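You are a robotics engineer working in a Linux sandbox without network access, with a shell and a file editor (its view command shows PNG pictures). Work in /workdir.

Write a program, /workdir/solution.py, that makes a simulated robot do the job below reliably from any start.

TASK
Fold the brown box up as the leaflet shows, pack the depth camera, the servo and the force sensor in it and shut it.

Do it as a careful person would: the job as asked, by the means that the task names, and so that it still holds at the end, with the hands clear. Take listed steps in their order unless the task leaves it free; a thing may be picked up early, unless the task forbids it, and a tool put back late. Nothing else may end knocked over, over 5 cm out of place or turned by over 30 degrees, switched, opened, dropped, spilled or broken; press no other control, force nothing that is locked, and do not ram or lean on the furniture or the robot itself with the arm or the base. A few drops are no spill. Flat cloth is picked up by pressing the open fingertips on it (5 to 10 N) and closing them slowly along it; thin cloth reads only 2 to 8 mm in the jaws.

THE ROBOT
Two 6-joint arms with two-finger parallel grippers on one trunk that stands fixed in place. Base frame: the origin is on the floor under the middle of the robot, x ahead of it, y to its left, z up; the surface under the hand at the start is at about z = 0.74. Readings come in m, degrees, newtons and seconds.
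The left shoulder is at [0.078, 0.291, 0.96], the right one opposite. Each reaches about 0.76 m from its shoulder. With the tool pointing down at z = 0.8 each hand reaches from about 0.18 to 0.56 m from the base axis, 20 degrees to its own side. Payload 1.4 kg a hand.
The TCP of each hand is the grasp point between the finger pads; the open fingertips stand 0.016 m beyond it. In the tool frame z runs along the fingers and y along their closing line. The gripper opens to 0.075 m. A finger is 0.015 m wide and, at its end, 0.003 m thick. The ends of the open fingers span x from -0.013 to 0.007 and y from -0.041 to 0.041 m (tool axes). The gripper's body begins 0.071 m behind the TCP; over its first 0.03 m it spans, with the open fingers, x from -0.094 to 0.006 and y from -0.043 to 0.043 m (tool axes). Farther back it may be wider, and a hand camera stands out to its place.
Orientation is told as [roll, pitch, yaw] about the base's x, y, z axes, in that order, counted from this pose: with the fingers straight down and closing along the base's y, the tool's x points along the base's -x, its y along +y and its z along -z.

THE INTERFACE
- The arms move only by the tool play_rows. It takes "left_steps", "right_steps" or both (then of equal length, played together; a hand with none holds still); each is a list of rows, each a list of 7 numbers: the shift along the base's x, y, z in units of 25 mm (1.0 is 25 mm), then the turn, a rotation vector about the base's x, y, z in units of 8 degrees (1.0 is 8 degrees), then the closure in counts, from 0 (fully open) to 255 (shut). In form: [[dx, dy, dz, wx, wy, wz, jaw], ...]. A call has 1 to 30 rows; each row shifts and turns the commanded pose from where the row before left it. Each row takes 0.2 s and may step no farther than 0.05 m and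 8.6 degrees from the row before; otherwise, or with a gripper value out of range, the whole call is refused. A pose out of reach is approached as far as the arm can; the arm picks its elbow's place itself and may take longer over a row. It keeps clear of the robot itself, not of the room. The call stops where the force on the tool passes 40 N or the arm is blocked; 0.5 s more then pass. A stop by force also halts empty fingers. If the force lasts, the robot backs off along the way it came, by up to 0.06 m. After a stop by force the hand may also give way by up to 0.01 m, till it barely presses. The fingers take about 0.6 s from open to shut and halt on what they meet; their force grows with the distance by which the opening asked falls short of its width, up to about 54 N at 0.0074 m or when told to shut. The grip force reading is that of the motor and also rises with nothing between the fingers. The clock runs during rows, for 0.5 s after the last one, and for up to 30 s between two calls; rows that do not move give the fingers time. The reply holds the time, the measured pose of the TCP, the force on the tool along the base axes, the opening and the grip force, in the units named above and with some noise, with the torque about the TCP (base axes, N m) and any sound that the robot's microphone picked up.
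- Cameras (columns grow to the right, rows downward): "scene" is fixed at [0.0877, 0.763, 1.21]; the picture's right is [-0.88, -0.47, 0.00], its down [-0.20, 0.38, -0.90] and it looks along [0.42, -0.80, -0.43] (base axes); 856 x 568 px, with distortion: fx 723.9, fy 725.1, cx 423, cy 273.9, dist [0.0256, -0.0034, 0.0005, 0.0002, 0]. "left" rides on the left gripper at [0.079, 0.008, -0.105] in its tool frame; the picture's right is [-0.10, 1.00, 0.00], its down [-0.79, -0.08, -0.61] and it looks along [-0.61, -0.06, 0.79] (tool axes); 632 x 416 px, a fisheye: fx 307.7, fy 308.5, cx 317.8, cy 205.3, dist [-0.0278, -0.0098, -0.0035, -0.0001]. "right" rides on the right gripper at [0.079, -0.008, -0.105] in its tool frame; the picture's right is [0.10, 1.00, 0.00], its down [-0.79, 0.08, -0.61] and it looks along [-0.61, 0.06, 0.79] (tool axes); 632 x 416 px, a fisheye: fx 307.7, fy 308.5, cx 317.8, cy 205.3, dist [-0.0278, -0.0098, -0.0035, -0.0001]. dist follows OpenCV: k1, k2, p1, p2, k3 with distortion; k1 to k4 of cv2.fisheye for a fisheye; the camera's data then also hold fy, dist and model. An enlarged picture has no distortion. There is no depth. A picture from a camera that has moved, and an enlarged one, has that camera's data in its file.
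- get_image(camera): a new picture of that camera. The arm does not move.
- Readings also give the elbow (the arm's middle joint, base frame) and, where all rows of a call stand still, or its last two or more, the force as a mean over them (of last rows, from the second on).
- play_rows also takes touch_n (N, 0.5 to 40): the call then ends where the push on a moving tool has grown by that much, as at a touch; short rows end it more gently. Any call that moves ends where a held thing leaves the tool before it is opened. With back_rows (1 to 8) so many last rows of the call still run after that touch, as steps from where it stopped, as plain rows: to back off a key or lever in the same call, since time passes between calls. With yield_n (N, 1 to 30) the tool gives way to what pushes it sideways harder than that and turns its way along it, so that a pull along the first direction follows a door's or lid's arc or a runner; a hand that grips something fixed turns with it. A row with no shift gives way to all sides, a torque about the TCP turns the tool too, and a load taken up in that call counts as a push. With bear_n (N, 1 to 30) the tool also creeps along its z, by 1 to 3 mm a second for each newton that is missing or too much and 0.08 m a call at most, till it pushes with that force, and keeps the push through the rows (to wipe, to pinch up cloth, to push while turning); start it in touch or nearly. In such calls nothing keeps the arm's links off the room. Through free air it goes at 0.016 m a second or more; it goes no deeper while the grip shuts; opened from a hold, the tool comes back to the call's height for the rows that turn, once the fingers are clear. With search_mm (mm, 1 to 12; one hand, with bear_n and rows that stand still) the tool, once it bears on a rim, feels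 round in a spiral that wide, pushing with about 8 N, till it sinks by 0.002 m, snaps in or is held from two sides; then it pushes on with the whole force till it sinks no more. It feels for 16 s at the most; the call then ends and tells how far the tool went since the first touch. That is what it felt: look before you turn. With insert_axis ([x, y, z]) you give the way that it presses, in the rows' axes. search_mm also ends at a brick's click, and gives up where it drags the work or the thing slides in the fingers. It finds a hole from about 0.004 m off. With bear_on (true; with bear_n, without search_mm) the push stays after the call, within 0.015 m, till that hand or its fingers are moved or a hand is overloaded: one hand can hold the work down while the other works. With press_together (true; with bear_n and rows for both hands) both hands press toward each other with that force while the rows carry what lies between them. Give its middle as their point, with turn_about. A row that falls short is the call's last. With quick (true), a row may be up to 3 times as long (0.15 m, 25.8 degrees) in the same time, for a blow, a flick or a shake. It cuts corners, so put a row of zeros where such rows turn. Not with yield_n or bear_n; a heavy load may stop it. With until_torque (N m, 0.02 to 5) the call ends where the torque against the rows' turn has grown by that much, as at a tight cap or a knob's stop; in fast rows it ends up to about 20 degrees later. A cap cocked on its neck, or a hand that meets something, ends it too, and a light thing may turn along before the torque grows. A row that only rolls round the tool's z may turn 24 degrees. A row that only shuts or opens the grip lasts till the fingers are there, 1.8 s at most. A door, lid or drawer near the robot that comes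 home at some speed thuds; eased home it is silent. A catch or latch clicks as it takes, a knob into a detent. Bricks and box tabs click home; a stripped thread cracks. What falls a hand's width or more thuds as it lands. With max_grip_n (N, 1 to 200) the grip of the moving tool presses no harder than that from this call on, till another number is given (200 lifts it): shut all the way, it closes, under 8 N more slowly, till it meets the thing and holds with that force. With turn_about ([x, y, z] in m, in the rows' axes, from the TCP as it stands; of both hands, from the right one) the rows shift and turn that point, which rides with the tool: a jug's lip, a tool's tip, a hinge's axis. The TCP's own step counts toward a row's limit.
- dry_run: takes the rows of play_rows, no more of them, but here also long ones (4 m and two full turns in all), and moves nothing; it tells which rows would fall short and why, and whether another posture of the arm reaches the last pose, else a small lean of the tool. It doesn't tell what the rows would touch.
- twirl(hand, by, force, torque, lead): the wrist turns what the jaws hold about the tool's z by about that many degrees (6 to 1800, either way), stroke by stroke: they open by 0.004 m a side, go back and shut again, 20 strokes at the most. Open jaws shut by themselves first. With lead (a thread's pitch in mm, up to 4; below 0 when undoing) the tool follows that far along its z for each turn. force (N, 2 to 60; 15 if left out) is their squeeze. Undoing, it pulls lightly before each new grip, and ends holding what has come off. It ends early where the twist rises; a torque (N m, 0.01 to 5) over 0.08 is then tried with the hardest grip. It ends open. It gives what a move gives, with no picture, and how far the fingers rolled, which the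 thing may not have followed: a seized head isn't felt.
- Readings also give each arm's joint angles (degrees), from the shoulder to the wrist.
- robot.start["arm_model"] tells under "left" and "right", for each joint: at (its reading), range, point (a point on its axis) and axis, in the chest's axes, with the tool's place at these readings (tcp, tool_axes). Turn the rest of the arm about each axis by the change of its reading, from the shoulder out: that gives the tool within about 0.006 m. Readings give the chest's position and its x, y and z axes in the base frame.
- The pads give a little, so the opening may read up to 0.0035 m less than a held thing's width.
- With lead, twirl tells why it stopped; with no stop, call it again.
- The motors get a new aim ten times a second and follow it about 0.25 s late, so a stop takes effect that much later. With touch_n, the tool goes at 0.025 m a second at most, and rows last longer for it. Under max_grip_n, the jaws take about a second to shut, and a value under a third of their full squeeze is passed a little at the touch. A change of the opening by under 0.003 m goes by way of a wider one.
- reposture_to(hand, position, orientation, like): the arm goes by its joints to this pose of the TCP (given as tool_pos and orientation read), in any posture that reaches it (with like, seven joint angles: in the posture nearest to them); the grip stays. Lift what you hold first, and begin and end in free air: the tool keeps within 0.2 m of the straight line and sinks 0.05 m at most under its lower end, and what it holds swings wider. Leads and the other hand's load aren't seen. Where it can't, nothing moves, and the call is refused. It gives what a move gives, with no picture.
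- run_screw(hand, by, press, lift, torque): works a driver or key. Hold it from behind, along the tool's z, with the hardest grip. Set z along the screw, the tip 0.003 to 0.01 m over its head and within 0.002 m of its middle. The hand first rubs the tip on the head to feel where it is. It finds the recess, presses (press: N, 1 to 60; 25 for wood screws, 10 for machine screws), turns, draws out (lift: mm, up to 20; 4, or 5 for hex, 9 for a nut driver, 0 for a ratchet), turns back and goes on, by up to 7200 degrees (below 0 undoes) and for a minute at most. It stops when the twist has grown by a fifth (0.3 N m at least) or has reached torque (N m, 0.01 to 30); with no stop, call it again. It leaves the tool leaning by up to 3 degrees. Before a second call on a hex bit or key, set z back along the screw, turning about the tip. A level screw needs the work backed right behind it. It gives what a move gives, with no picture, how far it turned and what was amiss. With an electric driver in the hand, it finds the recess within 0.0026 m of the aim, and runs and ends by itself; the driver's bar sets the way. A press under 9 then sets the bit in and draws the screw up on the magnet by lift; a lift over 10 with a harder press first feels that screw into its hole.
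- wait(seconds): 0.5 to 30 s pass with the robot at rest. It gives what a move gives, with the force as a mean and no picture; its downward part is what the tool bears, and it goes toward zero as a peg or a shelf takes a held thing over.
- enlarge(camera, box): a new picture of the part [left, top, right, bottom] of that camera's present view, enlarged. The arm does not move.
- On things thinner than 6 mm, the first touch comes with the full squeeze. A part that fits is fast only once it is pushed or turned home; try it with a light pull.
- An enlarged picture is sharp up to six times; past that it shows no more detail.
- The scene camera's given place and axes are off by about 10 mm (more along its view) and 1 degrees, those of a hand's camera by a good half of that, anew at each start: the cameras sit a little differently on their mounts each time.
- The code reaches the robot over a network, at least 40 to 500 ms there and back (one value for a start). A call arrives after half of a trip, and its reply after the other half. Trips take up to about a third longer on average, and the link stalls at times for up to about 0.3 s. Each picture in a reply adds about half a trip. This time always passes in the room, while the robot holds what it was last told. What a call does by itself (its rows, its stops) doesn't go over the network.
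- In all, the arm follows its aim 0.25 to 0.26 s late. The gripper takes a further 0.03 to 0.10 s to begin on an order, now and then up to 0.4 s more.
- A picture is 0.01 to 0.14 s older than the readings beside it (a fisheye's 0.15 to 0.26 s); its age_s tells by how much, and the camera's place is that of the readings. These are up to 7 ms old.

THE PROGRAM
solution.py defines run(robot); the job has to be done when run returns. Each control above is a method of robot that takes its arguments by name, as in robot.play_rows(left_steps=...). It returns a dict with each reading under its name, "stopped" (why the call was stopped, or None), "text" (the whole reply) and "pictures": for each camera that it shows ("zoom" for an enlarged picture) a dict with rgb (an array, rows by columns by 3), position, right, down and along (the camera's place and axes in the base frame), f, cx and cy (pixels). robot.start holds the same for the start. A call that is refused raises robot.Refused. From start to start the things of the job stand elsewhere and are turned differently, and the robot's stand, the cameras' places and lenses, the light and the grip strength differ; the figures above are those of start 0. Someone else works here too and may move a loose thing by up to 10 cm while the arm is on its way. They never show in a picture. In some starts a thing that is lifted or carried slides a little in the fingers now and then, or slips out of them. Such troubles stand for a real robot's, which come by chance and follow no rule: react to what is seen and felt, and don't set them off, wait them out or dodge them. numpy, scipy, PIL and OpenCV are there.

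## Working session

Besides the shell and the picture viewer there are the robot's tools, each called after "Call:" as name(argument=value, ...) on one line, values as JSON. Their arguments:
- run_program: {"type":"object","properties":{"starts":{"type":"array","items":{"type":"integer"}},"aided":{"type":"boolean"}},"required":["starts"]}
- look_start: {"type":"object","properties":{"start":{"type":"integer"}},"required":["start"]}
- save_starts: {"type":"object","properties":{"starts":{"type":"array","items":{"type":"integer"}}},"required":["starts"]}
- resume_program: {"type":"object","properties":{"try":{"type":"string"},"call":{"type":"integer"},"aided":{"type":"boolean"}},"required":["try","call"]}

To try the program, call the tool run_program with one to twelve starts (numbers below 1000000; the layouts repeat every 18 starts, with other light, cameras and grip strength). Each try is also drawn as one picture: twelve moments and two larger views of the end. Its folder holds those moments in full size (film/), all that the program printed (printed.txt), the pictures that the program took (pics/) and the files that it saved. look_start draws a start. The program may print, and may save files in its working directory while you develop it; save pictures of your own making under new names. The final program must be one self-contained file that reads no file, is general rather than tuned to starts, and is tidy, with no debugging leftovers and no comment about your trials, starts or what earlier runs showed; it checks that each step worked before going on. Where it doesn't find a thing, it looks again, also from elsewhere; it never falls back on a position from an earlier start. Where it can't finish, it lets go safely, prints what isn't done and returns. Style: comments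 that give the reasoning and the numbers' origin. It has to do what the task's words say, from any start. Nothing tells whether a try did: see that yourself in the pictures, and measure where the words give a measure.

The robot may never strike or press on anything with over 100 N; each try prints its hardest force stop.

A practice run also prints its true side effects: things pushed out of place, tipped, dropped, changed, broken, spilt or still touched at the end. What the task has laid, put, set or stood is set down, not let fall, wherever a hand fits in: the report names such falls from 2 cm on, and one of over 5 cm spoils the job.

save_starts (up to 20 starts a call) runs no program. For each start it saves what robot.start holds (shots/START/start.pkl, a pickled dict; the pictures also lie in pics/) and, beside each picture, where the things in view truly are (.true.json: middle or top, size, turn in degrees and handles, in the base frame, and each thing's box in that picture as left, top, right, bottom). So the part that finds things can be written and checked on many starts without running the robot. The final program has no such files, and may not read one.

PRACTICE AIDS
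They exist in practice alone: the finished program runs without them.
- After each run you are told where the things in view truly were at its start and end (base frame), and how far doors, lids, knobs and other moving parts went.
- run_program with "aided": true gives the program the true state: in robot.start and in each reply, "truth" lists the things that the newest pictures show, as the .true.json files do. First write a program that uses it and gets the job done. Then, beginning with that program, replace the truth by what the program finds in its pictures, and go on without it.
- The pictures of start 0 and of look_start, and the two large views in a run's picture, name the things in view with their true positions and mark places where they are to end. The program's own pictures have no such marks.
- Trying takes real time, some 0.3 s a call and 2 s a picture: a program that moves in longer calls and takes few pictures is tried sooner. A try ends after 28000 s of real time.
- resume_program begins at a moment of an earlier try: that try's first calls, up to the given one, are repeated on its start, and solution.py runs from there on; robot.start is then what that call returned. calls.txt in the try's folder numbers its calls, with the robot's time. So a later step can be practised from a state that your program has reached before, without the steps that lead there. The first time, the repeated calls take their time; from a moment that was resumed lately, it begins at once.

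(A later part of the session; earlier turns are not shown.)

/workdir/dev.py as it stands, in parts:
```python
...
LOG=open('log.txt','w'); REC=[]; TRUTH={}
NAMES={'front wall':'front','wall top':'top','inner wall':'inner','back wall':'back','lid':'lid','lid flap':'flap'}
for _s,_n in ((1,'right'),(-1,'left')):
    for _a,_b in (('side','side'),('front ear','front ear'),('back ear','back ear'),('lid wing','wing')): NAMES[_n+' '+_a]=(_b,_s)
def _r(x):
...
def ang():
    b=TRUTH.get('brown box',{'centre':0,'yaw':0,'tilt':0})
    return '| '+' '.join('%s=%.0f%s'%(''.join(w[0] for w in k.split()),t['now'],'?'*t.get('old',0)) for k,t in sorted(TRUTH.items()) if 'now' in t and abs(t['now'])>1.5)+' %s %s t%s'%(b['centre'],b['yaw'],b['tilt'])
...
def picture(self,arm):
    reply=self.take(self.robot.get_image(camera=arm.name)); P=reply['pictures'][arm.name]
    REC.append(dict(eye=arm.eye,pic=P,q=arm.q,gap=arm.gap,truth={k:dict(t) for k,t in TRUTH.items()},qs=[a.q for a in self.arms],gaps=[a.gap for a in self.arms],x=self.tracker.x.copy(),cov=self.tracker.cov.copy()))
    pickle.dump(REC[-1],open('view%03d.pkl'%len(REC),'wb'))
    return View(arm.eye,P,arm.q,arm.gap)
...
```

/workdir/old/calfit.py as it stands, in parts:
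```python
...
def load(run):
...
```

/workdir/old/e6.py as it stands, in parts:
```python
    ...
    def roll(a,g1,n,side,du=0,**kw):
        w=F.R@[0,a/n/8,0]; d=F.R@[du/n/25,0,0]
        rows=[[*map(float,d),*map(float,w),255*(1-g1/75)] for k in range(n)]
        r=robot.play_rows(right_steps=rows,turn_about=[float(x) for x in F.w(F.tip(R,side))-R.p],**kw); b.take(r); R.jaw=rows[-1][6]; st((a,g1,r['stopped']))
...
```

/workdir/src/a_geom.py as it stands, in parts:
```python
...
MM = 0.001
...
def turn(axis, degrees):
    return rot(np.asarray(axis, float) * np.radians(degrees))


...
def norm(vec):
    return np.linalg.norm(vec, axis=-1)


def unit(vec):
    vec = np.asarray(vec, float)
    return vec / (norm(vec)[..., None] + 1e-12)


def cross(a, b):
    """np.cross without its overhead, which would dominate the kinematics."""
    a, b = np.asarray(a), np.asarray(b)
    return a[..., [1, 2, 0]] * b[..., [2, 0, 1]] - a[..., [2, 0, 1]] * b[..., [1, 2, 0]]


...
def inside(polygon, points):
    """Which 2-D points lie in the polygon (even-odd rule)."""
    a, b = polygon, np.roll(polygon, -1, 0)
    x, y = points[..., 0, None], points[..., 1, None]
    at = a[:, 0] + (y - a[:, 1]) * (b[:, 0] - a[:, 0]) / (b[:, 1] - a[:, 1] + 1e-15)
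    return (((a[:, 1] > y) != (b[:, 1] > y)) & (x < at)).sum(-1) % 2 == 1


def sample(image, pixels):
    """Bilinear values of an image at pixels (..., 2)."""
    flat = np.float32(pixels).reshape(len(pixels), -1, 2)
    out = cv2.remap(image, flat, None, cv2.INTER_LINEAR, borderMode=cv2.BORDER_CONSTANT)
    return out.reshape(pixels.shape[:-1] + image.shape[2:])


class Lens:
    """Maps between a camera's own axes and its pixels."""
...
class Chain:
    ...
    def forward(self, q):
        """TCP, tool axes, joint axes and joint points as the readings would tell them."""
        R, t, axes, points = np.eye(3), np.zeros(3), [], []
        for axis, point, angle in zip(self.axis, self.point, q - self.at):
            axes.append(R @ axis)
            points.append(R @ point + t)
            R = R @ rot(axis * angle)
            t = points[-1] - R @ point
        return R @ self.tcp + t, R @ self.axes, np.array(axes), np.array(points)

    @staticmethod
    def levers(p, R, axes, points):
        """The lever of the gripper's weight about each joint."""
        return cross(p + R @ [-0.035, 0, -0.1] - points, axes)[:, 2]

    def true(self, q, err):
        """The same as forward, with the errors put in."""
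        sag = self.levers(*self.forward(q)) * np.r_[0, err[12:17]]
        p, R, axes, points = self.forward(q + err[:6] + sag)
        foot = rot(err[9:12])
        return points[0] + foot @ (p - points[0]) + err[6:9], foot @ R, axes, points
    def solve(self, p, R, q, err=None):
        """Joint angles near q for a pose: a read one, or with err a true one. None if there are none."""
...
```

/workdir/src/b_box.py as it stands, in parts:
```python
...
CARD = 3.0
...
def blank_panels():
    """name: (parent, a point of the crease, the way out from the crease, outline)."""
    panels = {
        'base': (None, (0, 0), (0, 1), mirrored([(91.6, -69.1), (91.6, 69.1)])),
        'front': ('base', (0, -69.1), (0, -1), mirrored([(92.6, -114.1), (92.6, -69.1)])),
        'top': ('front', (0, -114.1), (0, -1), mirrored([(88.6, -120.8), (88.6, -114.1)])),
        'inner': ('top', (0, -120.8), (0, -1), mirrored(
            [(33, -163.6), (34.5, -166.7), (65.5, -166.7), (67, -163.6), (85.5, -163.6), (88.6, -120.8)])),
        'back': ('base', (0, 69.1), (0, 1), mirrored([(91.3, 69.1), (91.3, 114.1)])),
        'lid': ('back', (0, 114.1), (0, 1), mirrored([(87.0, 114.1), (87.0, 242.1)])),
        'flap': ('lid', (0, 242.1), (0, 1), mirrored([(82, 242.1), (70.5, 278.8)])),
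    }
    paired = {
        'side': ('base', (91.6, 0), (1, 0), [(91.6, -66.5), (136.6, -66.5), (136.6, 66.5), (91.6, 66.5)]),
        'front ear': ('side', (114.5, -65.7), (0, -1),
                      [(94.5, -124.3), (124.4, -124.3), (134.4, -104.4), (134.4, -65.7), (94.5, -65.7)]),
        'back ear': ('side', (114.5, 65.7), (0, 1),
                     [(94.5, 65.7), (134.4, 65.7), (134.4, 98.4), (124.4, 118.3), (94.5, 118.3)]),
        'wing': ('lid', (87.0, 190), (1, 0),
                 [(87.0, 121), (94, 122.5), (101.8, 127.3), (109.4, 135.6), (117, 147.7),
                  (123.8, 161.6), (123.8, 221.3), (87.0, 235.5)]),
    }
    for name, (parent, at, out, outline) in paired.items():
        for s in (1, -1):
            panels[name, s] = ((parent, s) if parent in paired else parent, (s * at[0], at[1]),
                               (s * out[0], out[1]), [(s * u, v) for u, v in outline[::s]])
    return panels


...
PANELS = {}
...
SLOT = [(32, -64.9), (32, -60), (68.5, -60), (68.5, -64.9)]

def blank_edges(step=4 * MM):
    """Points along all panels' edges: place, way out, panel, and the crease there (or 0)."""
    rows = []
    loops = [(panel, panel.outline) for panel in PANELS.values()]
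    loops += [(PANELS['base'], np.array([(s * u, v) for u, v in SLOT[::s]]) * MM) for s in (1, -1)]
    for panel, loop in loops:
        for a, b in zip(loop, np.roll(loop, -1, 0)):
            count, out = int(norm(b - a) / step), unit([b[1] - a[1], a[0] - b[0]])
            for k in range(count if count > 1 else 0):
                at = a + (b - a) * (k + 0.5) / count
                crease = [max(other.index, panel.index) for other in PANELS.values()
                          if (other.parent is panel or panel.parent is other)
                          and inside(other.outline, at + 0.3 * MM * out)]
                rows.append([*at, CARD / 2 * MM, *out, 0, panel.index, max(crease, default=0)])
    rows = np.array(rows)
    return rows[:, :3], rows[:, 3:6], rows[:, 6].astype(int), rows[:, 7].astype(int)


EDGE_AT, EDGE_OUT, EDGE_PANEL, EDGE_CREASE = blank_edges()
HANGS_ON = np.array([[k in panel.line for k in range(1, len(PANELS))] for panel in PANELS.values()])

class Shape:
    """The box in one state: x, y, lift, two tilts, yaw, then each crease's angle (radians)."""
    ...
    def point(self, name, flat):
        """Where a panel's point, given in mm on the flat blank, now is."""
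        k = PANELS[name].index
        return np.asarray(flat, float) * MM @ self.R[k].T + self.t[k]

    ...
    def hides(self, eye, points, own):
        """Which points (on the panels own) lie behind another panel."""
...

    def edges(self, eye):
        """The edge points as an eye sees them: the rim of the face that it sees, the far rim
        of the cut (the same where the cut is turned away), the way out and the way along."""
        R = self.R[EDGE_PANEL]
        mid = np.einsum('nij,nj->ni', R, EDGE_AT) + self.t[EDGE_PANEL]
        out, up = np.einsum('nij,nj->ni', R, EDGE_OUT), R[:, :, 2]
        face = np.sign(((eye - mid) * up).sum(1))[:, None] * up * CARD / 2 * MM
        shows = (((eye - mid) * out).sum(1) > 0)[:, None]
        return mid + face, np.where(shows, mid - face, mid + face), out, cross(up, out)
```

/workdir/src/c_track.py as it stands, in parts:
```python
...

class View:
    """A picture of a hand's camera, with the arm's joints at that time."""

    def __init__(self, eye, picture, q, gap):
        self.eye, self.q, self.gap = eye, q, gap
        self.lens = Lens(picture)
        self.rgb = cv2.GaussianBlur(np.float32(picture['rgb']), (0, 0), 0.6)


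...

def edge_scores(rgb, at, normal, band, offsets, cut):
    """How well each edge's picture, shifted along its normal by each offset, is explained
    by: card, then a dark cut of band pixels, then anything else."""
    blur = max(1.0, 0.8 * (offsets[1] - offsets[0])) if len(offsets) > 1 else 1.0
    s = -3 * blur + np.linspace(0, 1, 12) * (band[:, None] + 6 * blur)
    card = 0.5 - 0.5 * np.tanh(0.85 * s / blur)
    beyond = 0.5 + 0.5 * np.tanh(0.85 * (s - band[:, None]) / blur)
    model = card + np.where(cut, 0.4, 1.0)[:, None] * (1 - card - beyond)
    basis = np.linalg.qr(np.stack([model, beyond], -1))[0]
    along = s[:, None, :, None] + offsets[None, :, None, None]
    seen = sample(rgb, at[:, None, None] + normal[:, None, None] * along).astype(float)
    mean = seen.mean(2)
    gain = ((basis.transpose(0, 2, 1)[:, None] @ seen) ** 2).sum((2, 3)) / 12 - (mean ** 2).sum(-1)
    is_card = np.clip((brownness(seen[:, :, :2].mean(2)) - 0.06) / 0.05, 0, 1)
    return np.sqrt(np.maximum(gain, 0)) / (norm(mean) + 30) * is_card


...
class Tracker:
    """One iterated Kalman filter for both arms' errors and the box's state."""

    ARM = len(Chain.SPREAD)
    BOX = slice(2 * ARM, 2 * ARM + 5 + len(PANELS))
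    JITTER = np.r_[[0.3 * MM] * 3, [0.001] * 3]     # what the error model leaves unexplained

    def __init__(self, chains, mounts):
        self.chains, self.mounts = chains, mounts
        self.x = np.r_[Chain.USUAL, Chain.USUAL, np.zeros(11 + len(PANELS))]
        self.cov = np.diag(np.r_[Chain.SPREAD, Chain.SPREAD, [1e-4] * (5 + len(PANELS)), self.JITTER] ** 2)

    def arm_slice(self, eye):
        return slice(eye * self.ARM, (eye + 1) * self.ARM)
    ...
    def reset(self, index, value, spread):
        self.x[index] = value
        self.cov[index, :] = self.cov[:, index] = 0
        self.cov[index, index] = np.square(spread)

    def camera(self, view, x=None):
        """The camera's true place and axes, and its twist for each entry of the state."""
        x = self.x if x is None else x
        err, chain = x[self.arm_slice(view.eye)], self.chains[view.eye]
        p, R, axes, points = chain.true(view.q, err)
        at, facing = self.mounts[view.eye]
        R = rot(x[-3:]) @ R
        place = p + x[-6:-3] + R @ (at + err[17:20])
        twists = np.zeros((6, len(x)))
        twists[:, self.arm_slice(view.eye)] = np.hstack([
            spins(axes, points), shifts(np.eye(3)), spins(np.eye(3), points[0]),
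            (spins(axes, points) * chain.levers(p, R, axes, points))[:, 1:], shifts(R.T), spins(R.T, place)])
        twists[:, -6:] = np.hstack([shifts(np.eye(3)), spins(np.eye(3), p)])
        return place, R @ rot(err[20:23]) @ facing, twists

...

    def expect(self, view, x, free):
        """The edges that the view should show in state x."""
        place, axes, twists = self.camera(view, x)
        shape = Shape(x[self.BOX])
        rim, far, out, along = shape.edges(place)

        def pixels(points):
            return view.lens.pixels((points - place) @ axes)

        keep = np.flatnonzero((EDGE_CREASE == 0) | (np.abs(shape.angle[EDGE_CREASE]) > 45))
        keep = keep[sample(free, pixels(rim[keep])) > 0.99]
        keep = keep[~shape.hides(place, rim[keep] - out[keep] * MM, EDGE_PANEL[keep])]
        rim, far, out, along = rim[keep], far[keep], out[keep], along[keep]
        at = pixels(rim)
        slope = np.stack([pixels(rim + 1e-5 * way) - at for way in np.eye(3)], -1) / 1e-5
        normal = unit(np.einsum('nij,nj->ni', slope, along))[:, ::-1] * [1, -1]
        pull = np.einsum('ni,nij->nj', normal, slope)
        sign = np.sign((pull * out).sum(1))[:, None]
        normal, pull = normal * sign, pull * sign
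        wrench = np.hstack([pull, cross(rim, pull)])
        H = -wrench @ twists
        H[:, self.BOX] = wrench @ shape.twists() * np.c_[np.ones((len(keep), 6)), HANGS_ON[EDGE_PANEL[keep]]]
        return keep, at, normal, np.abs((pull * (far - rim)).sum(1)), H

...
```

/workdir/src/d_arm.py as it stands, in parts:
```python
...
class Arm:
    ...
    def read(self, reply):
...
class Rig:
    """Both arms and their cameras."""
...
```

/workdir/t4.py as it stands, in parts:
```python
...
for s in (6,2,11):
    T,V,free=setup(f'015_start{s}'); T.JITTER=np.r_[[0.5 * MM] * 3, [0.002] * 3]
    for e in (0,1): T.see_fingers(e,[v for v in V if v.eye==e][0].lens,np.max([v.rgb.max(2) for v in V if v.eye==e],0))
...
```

View /workdir/v/a.jpg

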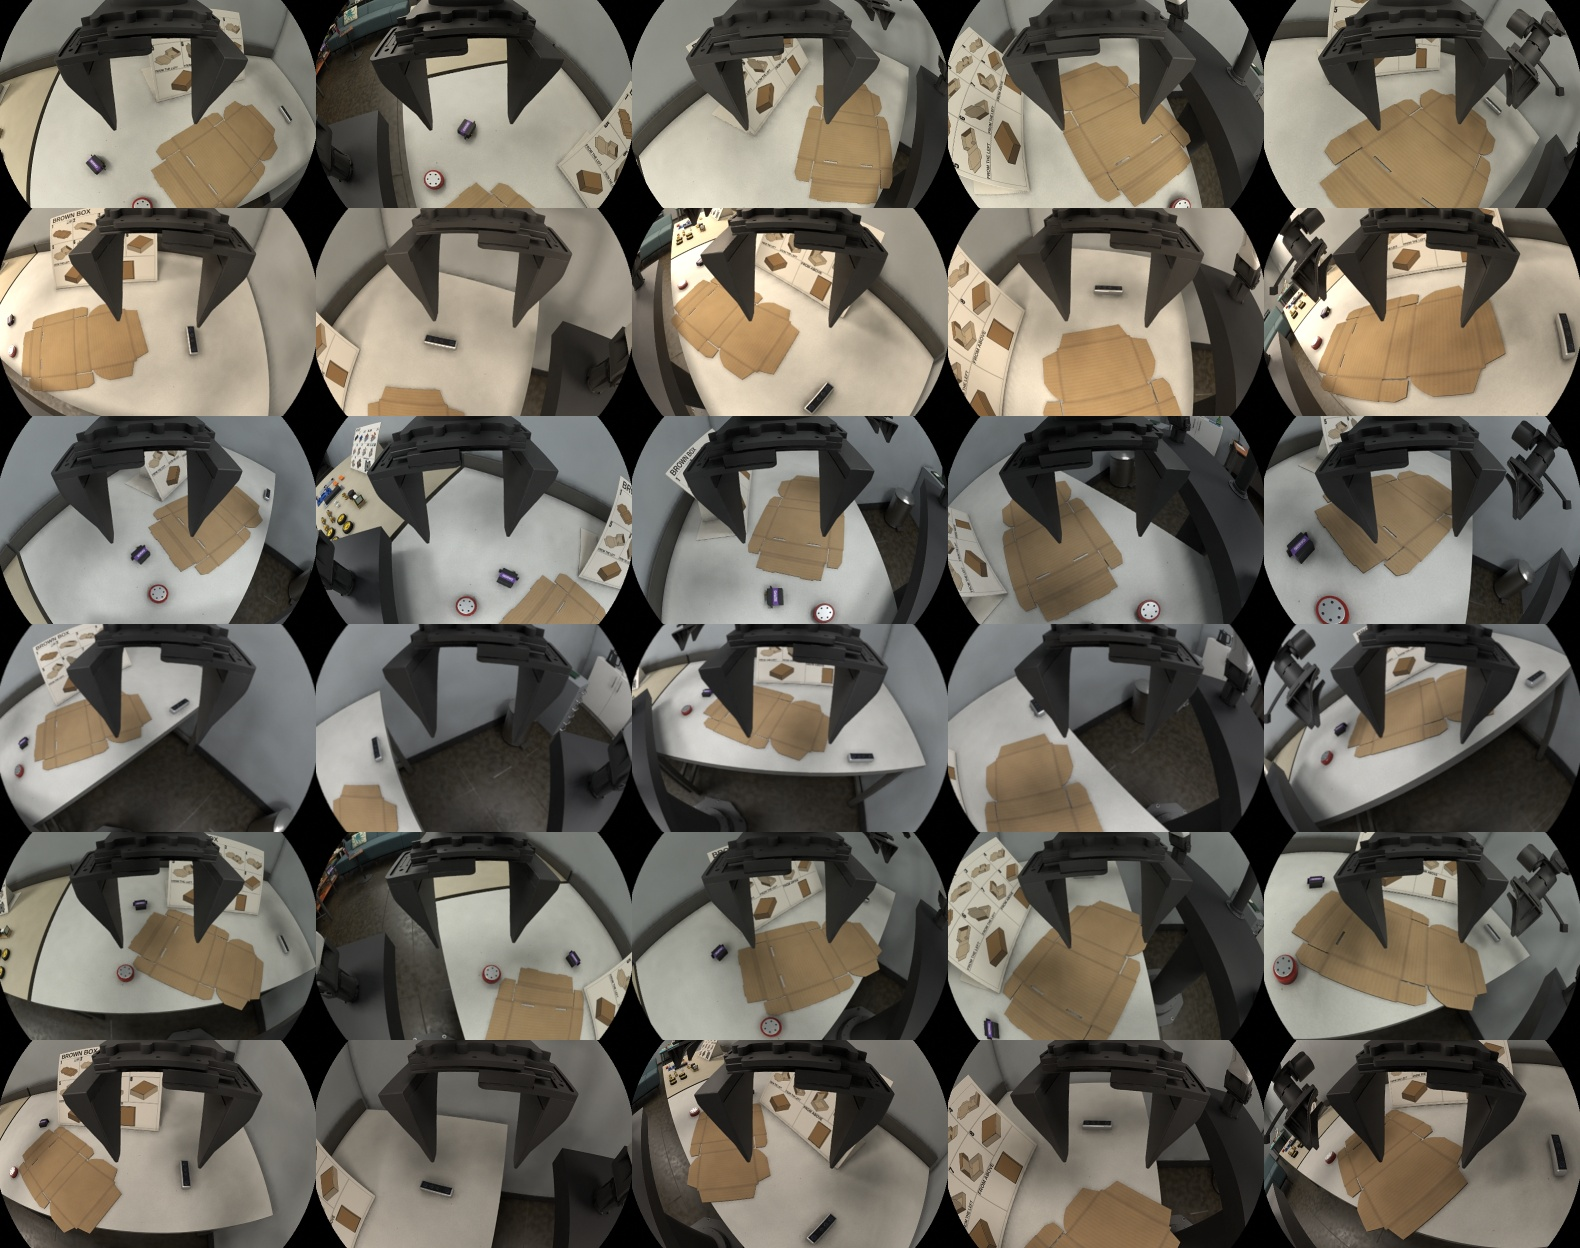

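```bash
cd /workdir && python3 - <<'E'
s=open('src/c_track.py').read()
a=s.index('class View:'); b=s.index('def edge_scores')
s=s[:a]+'''def tint(pictures):
    """A camera's colour cast. The white table is the bluest large thing that it sees."""
    rgb = np.float32([picture['rgb'][::4, ::4] for picture in pictures]).reshape(-1, 3)
    rgb = rgb[rgb.max(1) < 245]
    white = np.median(rgb[rgb[:, 2] >= np.percentile(rgb[:, 2], 85)], 0)
    return white / white.mean()


def brownness(rgb):
    """Card gives about 0.2 in any light, the table and the fingers about 0."""
    return (rgb[..., 0] - rgb[..., 2]) / (rgb.sum(-1) + 20)


def square(size):
    return np.ones((size, size), np.uint8)


class View:
    """A picture of a hand's camera, with the arm's joints at that time."""

    def __init__(self, eye, picture, q, cast):
        self.eye, self.q, self.lens = eye, q, Lens(picture)
        self.rgb = rgb = cv2.GaussianBlur(np.float32(picture['rgb']), (0, 0), 0.6) / np.float32(cast)
        soft = cv2.GaussianBlur(rgb, (0, 0), 1.0)
        card = (brownness(soft) > 0.1) & (soft[..., 1] > 0.55 * soft[..., 0]) & (soft[..., 0] > 20)
        self.level = np.percentile(soft[..., 0][card], 70) if card.sum() > 2000 else 140.0
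        # Hands hide what lies behind them, so nothing is concluded where the picture is dark grey.
        dark = np.uint8(~card & (soft.max(2) < 0.47 * self.level))
        dark = cv2.dilate(cv2.morphologyEx(dark, cv2.MORPH_OPEN, square(5)), square(7), borderValue=1)
        self.free = np.float32(1 - dark)
        self.card = (2 * np.float32(card) - 1) * self.free      # 1 card, -1 something else, 0 hidden


'''+s[b:]
a=s.index('    def expect(self')
s=s[:a]+'''    def overlap(self, view, state):
        """How well the box's silhouette in a state covers the card in the view, in pixels."""
        place, axes = view.camera
        shape, drawn = Shape(state), np.zeros(view.card.shape, np.uint8)
        points = np.einsum('nij,nj->ni', shape.R[RIM_PANEL], RIM_AT) + shape.t[RIM_PANEL]
        pixels = np.int32(view.lens.pixels((points - place) @ axes) * 4)
        for loop in np.split(pixels, np.flatnonzero(np.diff(RIM_PANEL)) + 1):
            cv2.fillPoly(drawn, [loop], 1, shift=2)
        return cv2.mean(view.card, drawn)[0] * cv2.countNonZero(drawn)

    def slide(self, view, x, first):
        """Moves the box over the table, in steps from first down, till its silhouette fits."""
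        x = x.copy()
        view.camera = self.camera(view, x)[:2]
        state, best = x[self.BOX], self.overlap(view, x[self.BOX])
        way = Shape(state).R[0][:2, 0]
        # Shifts, and turns about the front wall, the base and the lid.
        moves = np.array([[1, 0, 0], [0, 1, 0], [0.7, 0.7, 0], [0.7, -0.7, 0]] + [[*way * k, 6] for k in (-0.7, 0, 1)])
        while first > 1.5 * MM:
            tries = np.tile(state, (2 * len(moves), 1))
            tries[:, [0, 1, 5]] += np.vstack([moves, -moves]) * first
            scores = [self.overlap(view, tried) for tried in tries]
            if max(scores) > best + 30:
                state[:], best = tries[np.argmax(scores)], max(scores)
            else:
                first /= 2
        return x

    def expect(self, view, x, panels=None):
        """The edges that the view should show in state x, and how they move with the state."""
        place, axes, twists = self.camera(view, x)
        shape = Shape(x[self.BOX])
        rim, far, out, along = shape.edges(place)

        def pixels(points):
            return view.lens.pixels((points - place) @ axes)

        use = ((EDGE_CREASE == 0) | (np.abs(shape.angle[EDGE_CREASE]) > 45)) & (sample(view.free, pixels(rim)) > 0.99)
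        keep = np.flatnonzero(use if panels is None else use & panels[EDGE_PANEL])
        keep = keep[~shape.hides(place, rim[keep] - out[keep] * MM, EDGE_PANEL[keep])]
        rim, far, out, along = rim[keep], far[keep], out[keep], along[keep]
        at = pixels(rim)
        slope = np.stack([pixels(rim + 1e-5 * way) - at for way in np.eye(3)], -1) / 1e-5
        normal = unit(np.einsum('nij,nj->ni', slope, along))[:, ::-1] * [1, -1]
        pull = np.einsum('ni,nij->nj', normal, slope)
        sign = np.sign((pull * out).sum(1))[:, None]
        normal, pull = normal * sign, pull * sign
        wrench = np.hstack([pull, cross(rim, pull)])
        H = -wrench @ twists
        H[:, self.BOX] = wrench @ shape.twists() * np.c_[np.ones((len(keep), 6)), HANGS_ON[EDGE_PANEL[keep]]]
        return keep, at, normal, np.abs((pull * (far - rim)).sum(1)), H

    def scan(self, view, x, name):
        """Tries a crease's angle over the whole range that is in doubt."""
        x, k = x.copy(), self.crease(name)
        view.camera = self.camera(view, x)[:2]
        spread, scores = np.sqrt(self.cov[k, k]), []
        angles = self.x[k] + np.arange(-3 * spread, 3 * spread, np.radians(2))
        angles = angles[(angles > -0.3) & (angles < 2.4)]
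        for x[k] in angles:
            keep, at, normal, band, _ = self.expect(view, x, HANGS_ON[:, PANELS[name].index - 1])
            edges = edge_scores(view, at, normal, band, np.arange(-1.5, 1.6, 1), EDGE_CREASE[keep] == 0).max(1)
            scores.append((np.clip(edges / 0.1, 0, 1) - 0.35).sum() + self.overlap(view, x[self.BOX]) / 60
                          - ((x[k] - self.x[k]) / spread) ** 2)
        x[k] = angles[np.argmax(scores)]
        return x

    def fit(self, view, x, reach, panels=None):
        """Fits the state to the view's edges, sought within each reach (pixels) in turn.
        Gives the state, its covariance, the edges in view and which of them were found."""
        x, prior = x.copy(), np.linalg.inv(self.cov)
        for radius in reach:
            keep, at, normal, band, H = self.expect(view, x, panels)
            step = max(0.5, radius / 12)
            offsets = np.arange(-radius, radius + 0.01, step)
            score = edge_scores(view, at, normal, band, offsets, EDGE_CREASE[keep] == 0)
            best = np.clip((score * (1 - 0.4 * (offsets / radius) ** 2)).argmax(1), 1, len(offsets) - 2)
            low, top, high = (score[np.arange(len(keep)), best + k] for k in (-1, 0, 1))
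            miss = offsets[best] + step * np.clip(0.5 * (high - low) / np.maximum(2 * top - low - high, 1e-6), -1, 1)
            trust = np.clip((top - 0.02) / 0.06, 0, 1)
            # Neighbouring points err alike, so each counts for less than its own noise would allow.
            noise, change = max(2.0, radius / 2), np.zeros(len(x))
            for scale in (4, 2, 1, 1, 1):
                left = miss - H @ change
                weight = trust / (1 + (left / (scale * max(0.8, radius / 6))) ** 2) ** 2 / noise ** 2
                info = prior + (H.T * weight) @ H
                change = np.linalg.solve(info, (H.T * weight) @ miss + prior @ (self.x - x))
            x += change
        return x, np.linalg.inv(info), keep, (np.abs(left) < 1.5) & (trust > 0.3)

    def follow(self, view):
        """Updates the state from a view. False, with nothing changed, if the view doesn't bear it out."""
        self.reset(np.arange(-6, 0), 0, self.JITTER)
        doubt = [name for name in list(PANELS)[1:] if self.spread(name) > 5]
        sure = ~HANGS_ON[:, [PANELS[name].index - 1 for name in doubt]].any(1)
        x = self.x
        for first in (16 * MM, 64 * MM):
            x = self.fit(view, self.slide(view, x, first), (14, 8, 5), sure)[0]
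            for name in doubt:
                x = self.scan(view, x, name)
            x, cov, keep, found = self.fit(view, x, (8, 5, 3, 3))
            self.last = x, keep, found
            if found.sum() > 60 and found.mean() > 0.6:
                self.x, self.cov = x, cov
                return True
        return False
'''
s=s.replace("def edge_scores(rgb, at,","def edge_scores(view, at,").replace("""    blur = max(1.0, 0.8 * (offsets[1] - offsets[0])) if len(offsets) > 1 else 1.0
""","""    if len(at) == 0:
        return np.zeros((0, len(offsets)))
    blur = max(1.0, 0.8 * (offsets[1] - offsets[0]))
""").replace("""    seen = sample(rgb, at[:, None, None] + normal[:, None, None] * along).astype(float)
""","""    pixels = at[:, None, None] + normal[:, None, None] * along
    seen = sample(view.rgb, pixels).astype(float)
""").replace("(norm(mean) + 30) * is_card","(norm(mean) + 30) * is_card * sample(view.free, pixels[:, :, 8])")
s=s.replace("np.r_[[0.3 * MM] * 3, [0.001] * 3] ","np.r_[[0.5 * MM] * 3, [0.002] * 3] ")
s=s.replace('''    def camera(self, view, x=None):''','''    def crease(self, name):
        return self.BOX.start + 5 + PANELS[name].index

    def spread(self, name):
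        """How unsure a crease's angle is, in degrees."""
        return np.degrees(np.sqrt(self.cov[self.crease(name), self.crease(name)]))

    def guess(self, name, angle, spread):
        self.reset(self.crease(name), np.radians(angle), np.radians(spread))

    def loosen(self):
        """The box may have been moved since the last look."""
        self.reset(self.PLACE, self.x[self.PLACE], [0.02, 0.02, 0.1])

    def camera(self, view, x=None):''').replace("    JITTER =","    PLACE = BOX.start + np.array([0, 1, 5])\n    JITTER =")
open('src/c_track.py','w').write(s)
s=open('src/b_box.py').read()
s=s.replace('''EDGE_AT, EDGE_OUT, EDGE_PANEL, EDGE_CREASE = blank_edges()
''','''def blank_rims(step=20 * MM):
    """The panels' outlines in pieces short enough to be drawn straight in a fisheye's picture."""
    rows = np.array([[*at, CARD / 2 * MM, panel.index] for panel in PANELS.values()
                     for a, b in zip(panel.outline, np.roll(panel.outline, -1, 0))
                     for at in np.linspace(a, b, int(norm(b - a) / step) + 1, endpoint=False)])
    return rows[:, :3], rows[:, 3].astype(int)


EDGE_AT, EDGE_OUT, EDGE_PANEL, EDGE_CREASE = blank_edges()
RIM_AT, RIM_PANEL = blank_rims()
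''')
open('src/b_box.py','w').write(s)
E
cat > off.py <<'E'
# offline helpers
import pickle,sys,time,glob,json
for f in sorted(glob.glob('/workdir/src/*.py')): exec(compile(open(f).read(),f,'exec'))
np.set_printoptions(precision=2,suppress=True,linewidth=200)
NAMES={'front wall':'front','wall top':'top','inner wall':'inner','back wall':'back','lid':'lid','lid flap':'flap'}
for _s,_n in ((1,'right'),(-1,'left')):
    for _a,_b in (('side','side'),('front ear','front ear'),('back ear','back ear'),('lid wing','wing')): NAMES[_n+' '+_a]=(_b,_s)
def true_state(T):
    b=T['brown box']; x=np.zeros(5+len(PANELS)); x[:2]=b['centre'][:2]; x[5]=np.radians(b['yaw'])
    for k,n in NAMES.items():
        if k in T: x[5+PANELS[n].index]=np.radians(T[k]['now'])
    return x
def draw(T,v,x,found=None,keep0=None,text=''):
    im=np.uint8(np.clip(v.rgb[...,::-1]*(1-.3*(1-v.free[...,None])*[0,1,1]),0,255)).copy(); keep,at=T.expect(v,x)[:2]
    ok=set(keep0[found]) if found is not None else set()
    for k,p in zip(keep,at): cv2.circle(im,tuple(np.int32(p*4)),4,(0,255,0) if k in ok else (255,0,255),-1,shift=2)
    cv2.putText(im,text,(4,18),0,.6,(0,255,255),2); return im
def sheet(ims,cols=3,f='v/a.jpg',w=None):
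    ims=[cv2.resize(i,(w,w*i.shape[0]//i.shape[1]),interpolation=cv2.INTER_AREA) if w else i for i in ims]
    while len(ims)%cols: ims.append(ims[0]*0)
    cv2.imwrite(f,np.vstack([np.hstack(ims[i:i+cols]) for i in range(0,len(ims),cols)]))
E
cat > t7.py <<'E'
from off import *
D=pickle.load(open('cal6.pkl','rb')); g=Rig(None,D['start']); T=g.tracker
R=pickle.load(open('runs/015_start6/rec.pkl','rb'))['rec']
cast=[tint([r['pic'] for r in R if r['kind']=='pic' and r['cam']==n][:6]) for n in ('left','right')]; print(cast)
rng=np.random.default_rng(int(sys.argv[1])); ims=[]; TR={}
for f in sorted(glob.glob('runs/0[1-4]*/view*.pkl')):
    r=pickle.load(open(f,'rb'))
    if f[5:8] in('017','019','020','021') and f[-6:-4]=='01': TR={}
    TR.update(r['truth']); x0=true_state(TR); v=View(r['eye'],r['pic'],r['q'],cast[r['eye']])
    T.x,T.cov=D['x'].copy(),D['cov'].copy(); T.x[T.BOX]=x0; T.x[T.PLACE]+=rng.normal(size=3)*[.008,.008,.04]; T.loosen()
    S=Shape(x0); tip=T.chains[v.eye].forward(v.q)[0]
    near=min([n for n in PANELS if n not in('base','back','lid','top')],key=lambda n:norm(S.point(n,[*PANELS[n].outline.mean(0)*1000,0])-tip)+.05*(S.angle[PANELS[n].index]<8))
    for n in list(PANELS)[1:]:
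        a=S.angle[PANELS[n].index]; sp=15 if n==near else 2 if a>3 else .5; T.guess(n,a+rng.normal()*sp*.7,sp)
    t=time.time(); ok=T.follow(v); x,keep,found=T.last; d=x[T.BOX]-x0; da=np.degrees(d[6:]); w=np.abs(da).argmax()
    bad=not ok or norm(d[:2])>.003 or abs(da[w])>4
    if bad or len(sys.argv)>2: print(f[5:8],f[-6:-4],ok,found.sum(),'%.2f'%found.mean(),(d[:2]*1e3).round(1),np.degrees(d[5]).round(1),near,da[PANELS[near].index-1].round(1),list(PANELS)[w+1],da[w].round(1),'%.1fs'%(time.time()-t))
    if bad: ims.append(draw(T,v,x,found,keep,f[5:8]+'/'+f[-6:-4]))
print(len(ims)); sheet(ims[:9])
E
python3 t7.py 0
```

```text
[array([1.01, 1.  , 0.99], dtype=float32), array([1.02, 1.  , 0.98], dtype=float32)]
027 02 False 109 0.32 [ 3.3 -3.4] -0.4 front -1.2 inner 2.0 0.7s
034 01 True 143 0.67 [ 0.1 -2.6] 0.5 inner -6.6 inner -6.6 0.3s
037 01 True 227 0.62 [0.7 0.4] -0.2 front 9.3 front 9.3 0.4s
039 01 False 180 0.52 [1.  0.8] -0.3 front 1.2 ('back ear', 1) -1.6 0.8s
040 01 True 241 0.64 [ 0.5 -0.3] -0.4 front 9.5 front 9.5 0.4s
041 02 True 153 0.74 [0.4 0.1] -0.5 ('wing', 1) 8.2 ('wing', 1) 8.2 0.3s
041 03 True 122 0.96 [3.2 1.3] 0.1 ('wing', -1) 2.0 ('front ear', 1) -2.5 0.4s
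041 04 True 127 0.76 [ 2.3 -0.6] -0.0 ('wing', -1) 5.5 ('wing', -1) 5.5 0.4s
045 01 True 158 0.83 [-1.4  3.4] -0.1 ('back ear', -1) 1.5 ('side', -1) -2.6 0.3s
045 02 False 184 0.57 [-2.3 -0.3] -0.7 front 8.8 front 8.8 0.9s
10
```

View /workdir/v/a.jpg

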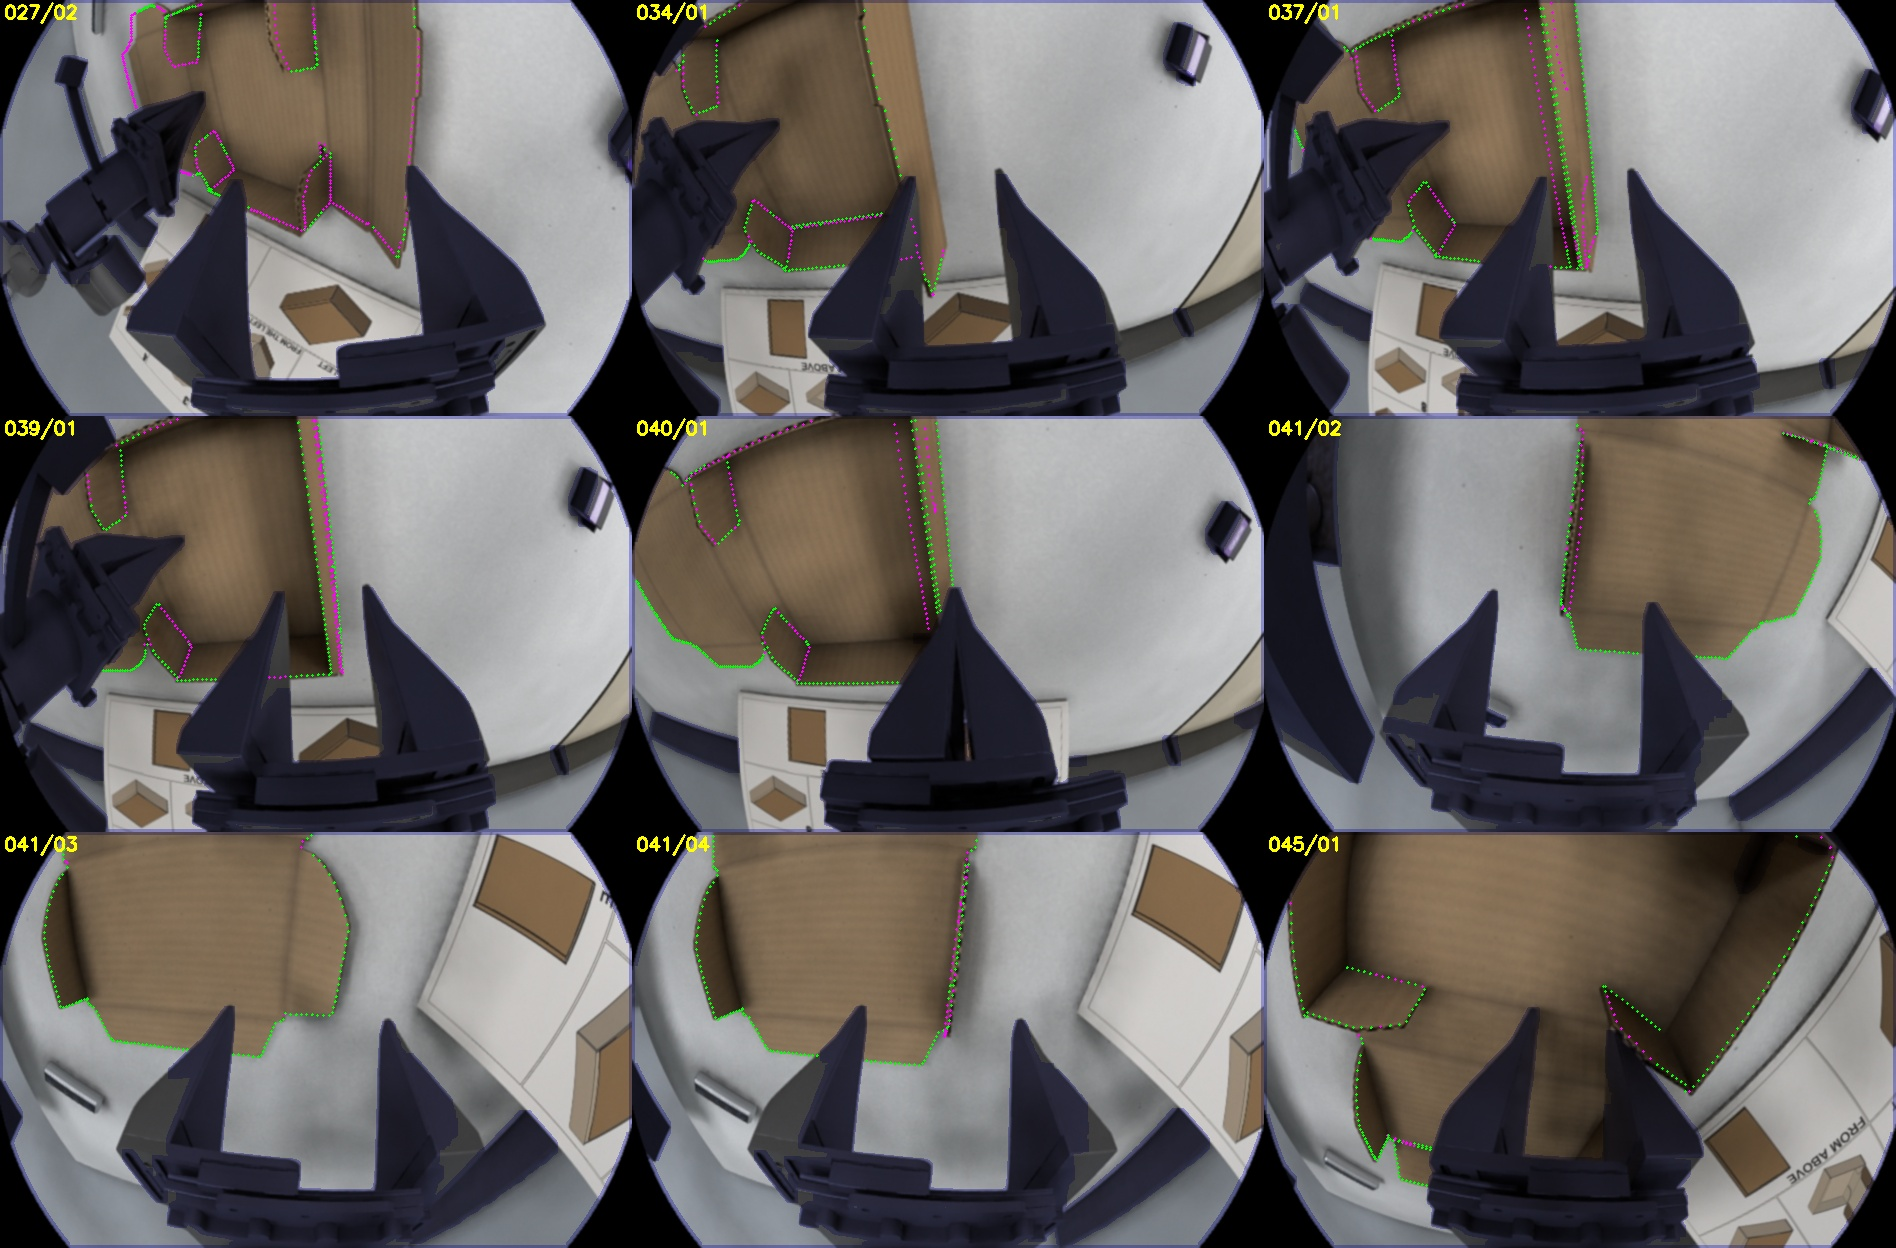

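```bash
cd /workdir && python3 - <<'E'
s=open('src/b_box.py').read()
a=s.index('def blank_edges'); b=s.index('def blank_rims')
s=s[:a]+'''def blank_edges(step=4 * MM):
    """Points along all cuts and creases: place, way out of the panel, panel, and whether it is a cut."""
    rows = []
    loops = [(panel, panel.outline) for panel in PANELS.values()]
    loops += [(PANELS['base'], np.array([(s * u, v) for u, v in SLOT[::s]]) * MM) for s in (1, -1)]
    for panel, loop in loops:
        for a, b in zip(loop, np.roll(loop, -1, 0)):
            count, out = int(norm(b - a) / step), unit([b[1] - a[1], a[0] - b[0]])
            for k in range(count if count > 1 else 0):
                at = a + (b - a) * (k + 0.5) / count
                beside = [other for other in PANELS.values() if inside(other.outline, at + 0.3 * MM * out)]
                if not any(other.parent is panel for other in beside):
                    rows.append([*at, CARD / 2 * MM, *out, 0, panel.index, panel.parent not in beside])
    rows = np.array(rows)
    return rows[:, :3], rows[:, 3:6], rows[:, 6].astype(int), rows[:, 7] > 0


'''+s[b:]
s=s.replace("EDGE_PANEL, EDGE_CREASE = blank_edges()","EDGE_PANEL, EDGE_CUT = blank_edges()\nEDGE_PARENT = np.array([(panel.parent or panel).index for panel in PANELS.values()])[EDGE_PANEL]")
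a=s.index('    def edges(self')
s=s[:a]+'''    def edges(self, eye):
        """The edge points as an eye sees them: the rim of the face that it sees, the far rim
        of the cut (the same where the cut is turned away), the way out, the way along, and
        whether it is an edge at all: a crease is round and shows only as a skyline."""
        R = self.R[EDGE_PANEL]
        mid = np.einsum('nij,nj->ni', R, EDGE_AT) + self.t[EDGE_PANEL]
        out, up = np.einsum('nij,nj->ni', R, EDGE_OUT), R[:, :, 2]
        along = cross(up, out)
        across = unit(cross(along, eye - mid))
        across *= np.sign(dot(across, out))[:, None]
        skyline = dot(across, np.einsum('nij,nj->ni', self.R[EDGE_PARENT], EDGE_OUT)) < 0
        face = np.where(EDGE_CUT[:, None], np.sign(dot(eye - mid, up))[:, None] * up, across) * CARD / 2 * MM
        shows = EDGE_CUT & (dot(eye - mid, out) > 0)
        return mid + face, np.where(shows[:, None], mid - face, mid + face), out, along, EDGE_CUT | skyline
'''
open('src/b_box.py','w').write(s)
s=open('src/a_geom.py').read()
s=s.replace('def cross(a, b):','def dot(a, b):\n    return (a * b).sum(-1)\n\n\ndef cross(a, b):')
s=s.replace("    flat = np.float32(pixels)","    if len(pixels) == 0:\n        return np.zeros(pixels.shape[:-1] + image.shape[2:])\n    flat = np.float32(pixels)")
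open('src/a_geom.py','w').write(s)
s=open('src/c_track.py').read()
s=s.replace("0.47 * self.level","0.56 * self.level")
s=s.replace('''    def overlap(self, view, state):
        """How well the box's silhouette in a state covers the card in the view, in pixels."""
''','''    @staticmethod
    def silhouette(view, state):
''').replace('''        return cv2.mean(view.card, drawn)[0]''','''        return drawn

    def overlap(self, view, state):
        """How well the box's silhouette in a state covers the card in the view, in pixels."""
        drawn = self.silhouette(view, state)
        return cv2.mean(view.card, drawn)[0]''')
s=s.replace("rim, far, out, along = shape.edges(place)","rim, far, out, along, use = shape.edges(place)")
s=s.replace("use = ((EDGE_CREASE == 0) | (np.abs(shape.angle[EDGE_CREASE]) > 45)) & (sample(view.free, pixels(rim)) > 0.99)","use &= sample(view.free, pixels(rim)) > 0.99")
s=s.replace("keep = keep[~shape.hides(place, rim[keep] - out[keep] * MM, EDGE_PANEL[keep])]","""nearer = rim[keep] + np.where(EDGE_CUT[keep, None], -out[keep], 4 * unit(place - rim[keep])) * MM
        keep = keep[~shape.hides(place, nearer, EDGE_PANEL[keep])]""")
s=s.replace("""        normal, pull = normal * sign, pull * sign
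        wrench""","""        normal, pull = normal * sign, pull * sign
        band = np.abs(dot(pull, far - rim))
        # A panel seen edge-on shows only its cut: then whichever side has card counts as its face.
        beyond = at + normal * band[:, None]
        swap = ((dot(out, unit(place - rim)) > 0.97)
                & (sample(view.card, beyond + 3 * normal) > sample(view.card, at - 3 * normal)))[:, None]
        at, normal, pull = np.where(swap, beyond, at), np.where(swap, -normal, normal), np.where(swap, -pull, pull)
        wrench""").replace("return keep, at, normal, np.abs((pull * (far - rim)).sum(1)), H","return keep, at, normal, band, H")
s=s.replace("dot(out, unit(place - rim)) > 0.97","dot(out, unit(cross(cross(along, place - rim), along))) > 0.98")
s=s.replace("EDGE_CREASE[keep] == 0","EDGE_CUT[keep]")
s=s.replace("""            scores.append((np.clip(edges / 0.1, 0, 1) - 0.35).sum() + self.overlap(view, x[self.BOX]) / 60
""","""            crowd = np.exp(-(norm(at[:, None] - at) / 6) ** 2).sum(1)
            scores.append(((np.clip(edges / 0.12, 0, 1.5) - 0.35) / crowd).sum() + self.overlap(view, x[self.BOX]) / 60
""")
s=s.replace("""        return x, np.linalg.inv(info), keep, (np.abs(left) < 1.5) & (trust > 0.3)
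""","""        view.camera = self.camera(view, x)[:2]
        outer = sample(self.silhouette(view, x[self.BOX]), at + normal * (band[:, None] + 4)) == 0
        return x, np.linalg.inv(info), keep, (np.abs(left) < 1.5) & (trust > 0.3), outer
""").replace("x, cov, keep, found = self","x, cov, keep, found, outer = self").replace("self.last = x, keep, found","self.last = x, keep, found, outer").replace("found.sum() > 60 and found.mean() > 0.6","found[outer].sum() > max(40, 0.7 * outer.sum())")
open('src/c_track.py','w').write(s)
s=open('t7.py').read()
s=s.replace("x,keep,found=T.last","x,keep,found,outer=T.last; Q.append(found[outer].mean())").replace("found.sum(),'%.2f'%found.mean()","found[outer].sum(),'%.2f'%Q[-1]").replace("ims=[];","ims=[]; Q=[];").replace("print(len(ims))","print(len(ims),np.percentile(Q,[5,25,50]))").replace(">.003",">.004")
open('t7.py','w').write(s)
E
python3 t7.py 1;  python3 t7.py 0
```

```text
[array([1.01, 1.  , 0.99], dtype=float32), array([1.02, 1.  , 0.98], dtype=float32)]
027 02 False 68 0.37 [ 5.  -2.2] -1.1 front 2.6 ('back ear', -1) -2.8 0.8s
027 03 True 151 0.89 [0.7 0.3] -0.5 ('front ear', 1) -1.1 ('front ear', -1) -4.2 0.5s
038 01 True 123 0.92 [ 1.2 -1.2] 0.2 inner 6.2 inner 6.2 0.4s
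040 01 True 170 0.96 [ 2.  -2.8] -0.4 front -4.5 front -4.5 0.4s
041 03 True 118 0.96 [2.9 1.3] 0.1 ('wing', -1) 1.2 ('side', -1) 5.3 0.3s
5 [0.83 0.92 0.96]
[array([1.01, 1.  , 0.99], dtype=float32), array([1.02, 1.  , 0.98], dtype=float32)]
027 02 False 56 0.31 [ 3.2 -3.5] -0.4 front -1.2 inner 2.0 0.8s
040 01 True 138 0.90 [ 2.8 -2.8] -0.4 front -4.6 front -4.6 0.3s
045 02 True 58 0.78 [-2.8 -1.1] -0.3 front -0.6 ('back ear', 1) -4.0 0.3s
3 [0.8  0.92 0.96]
```

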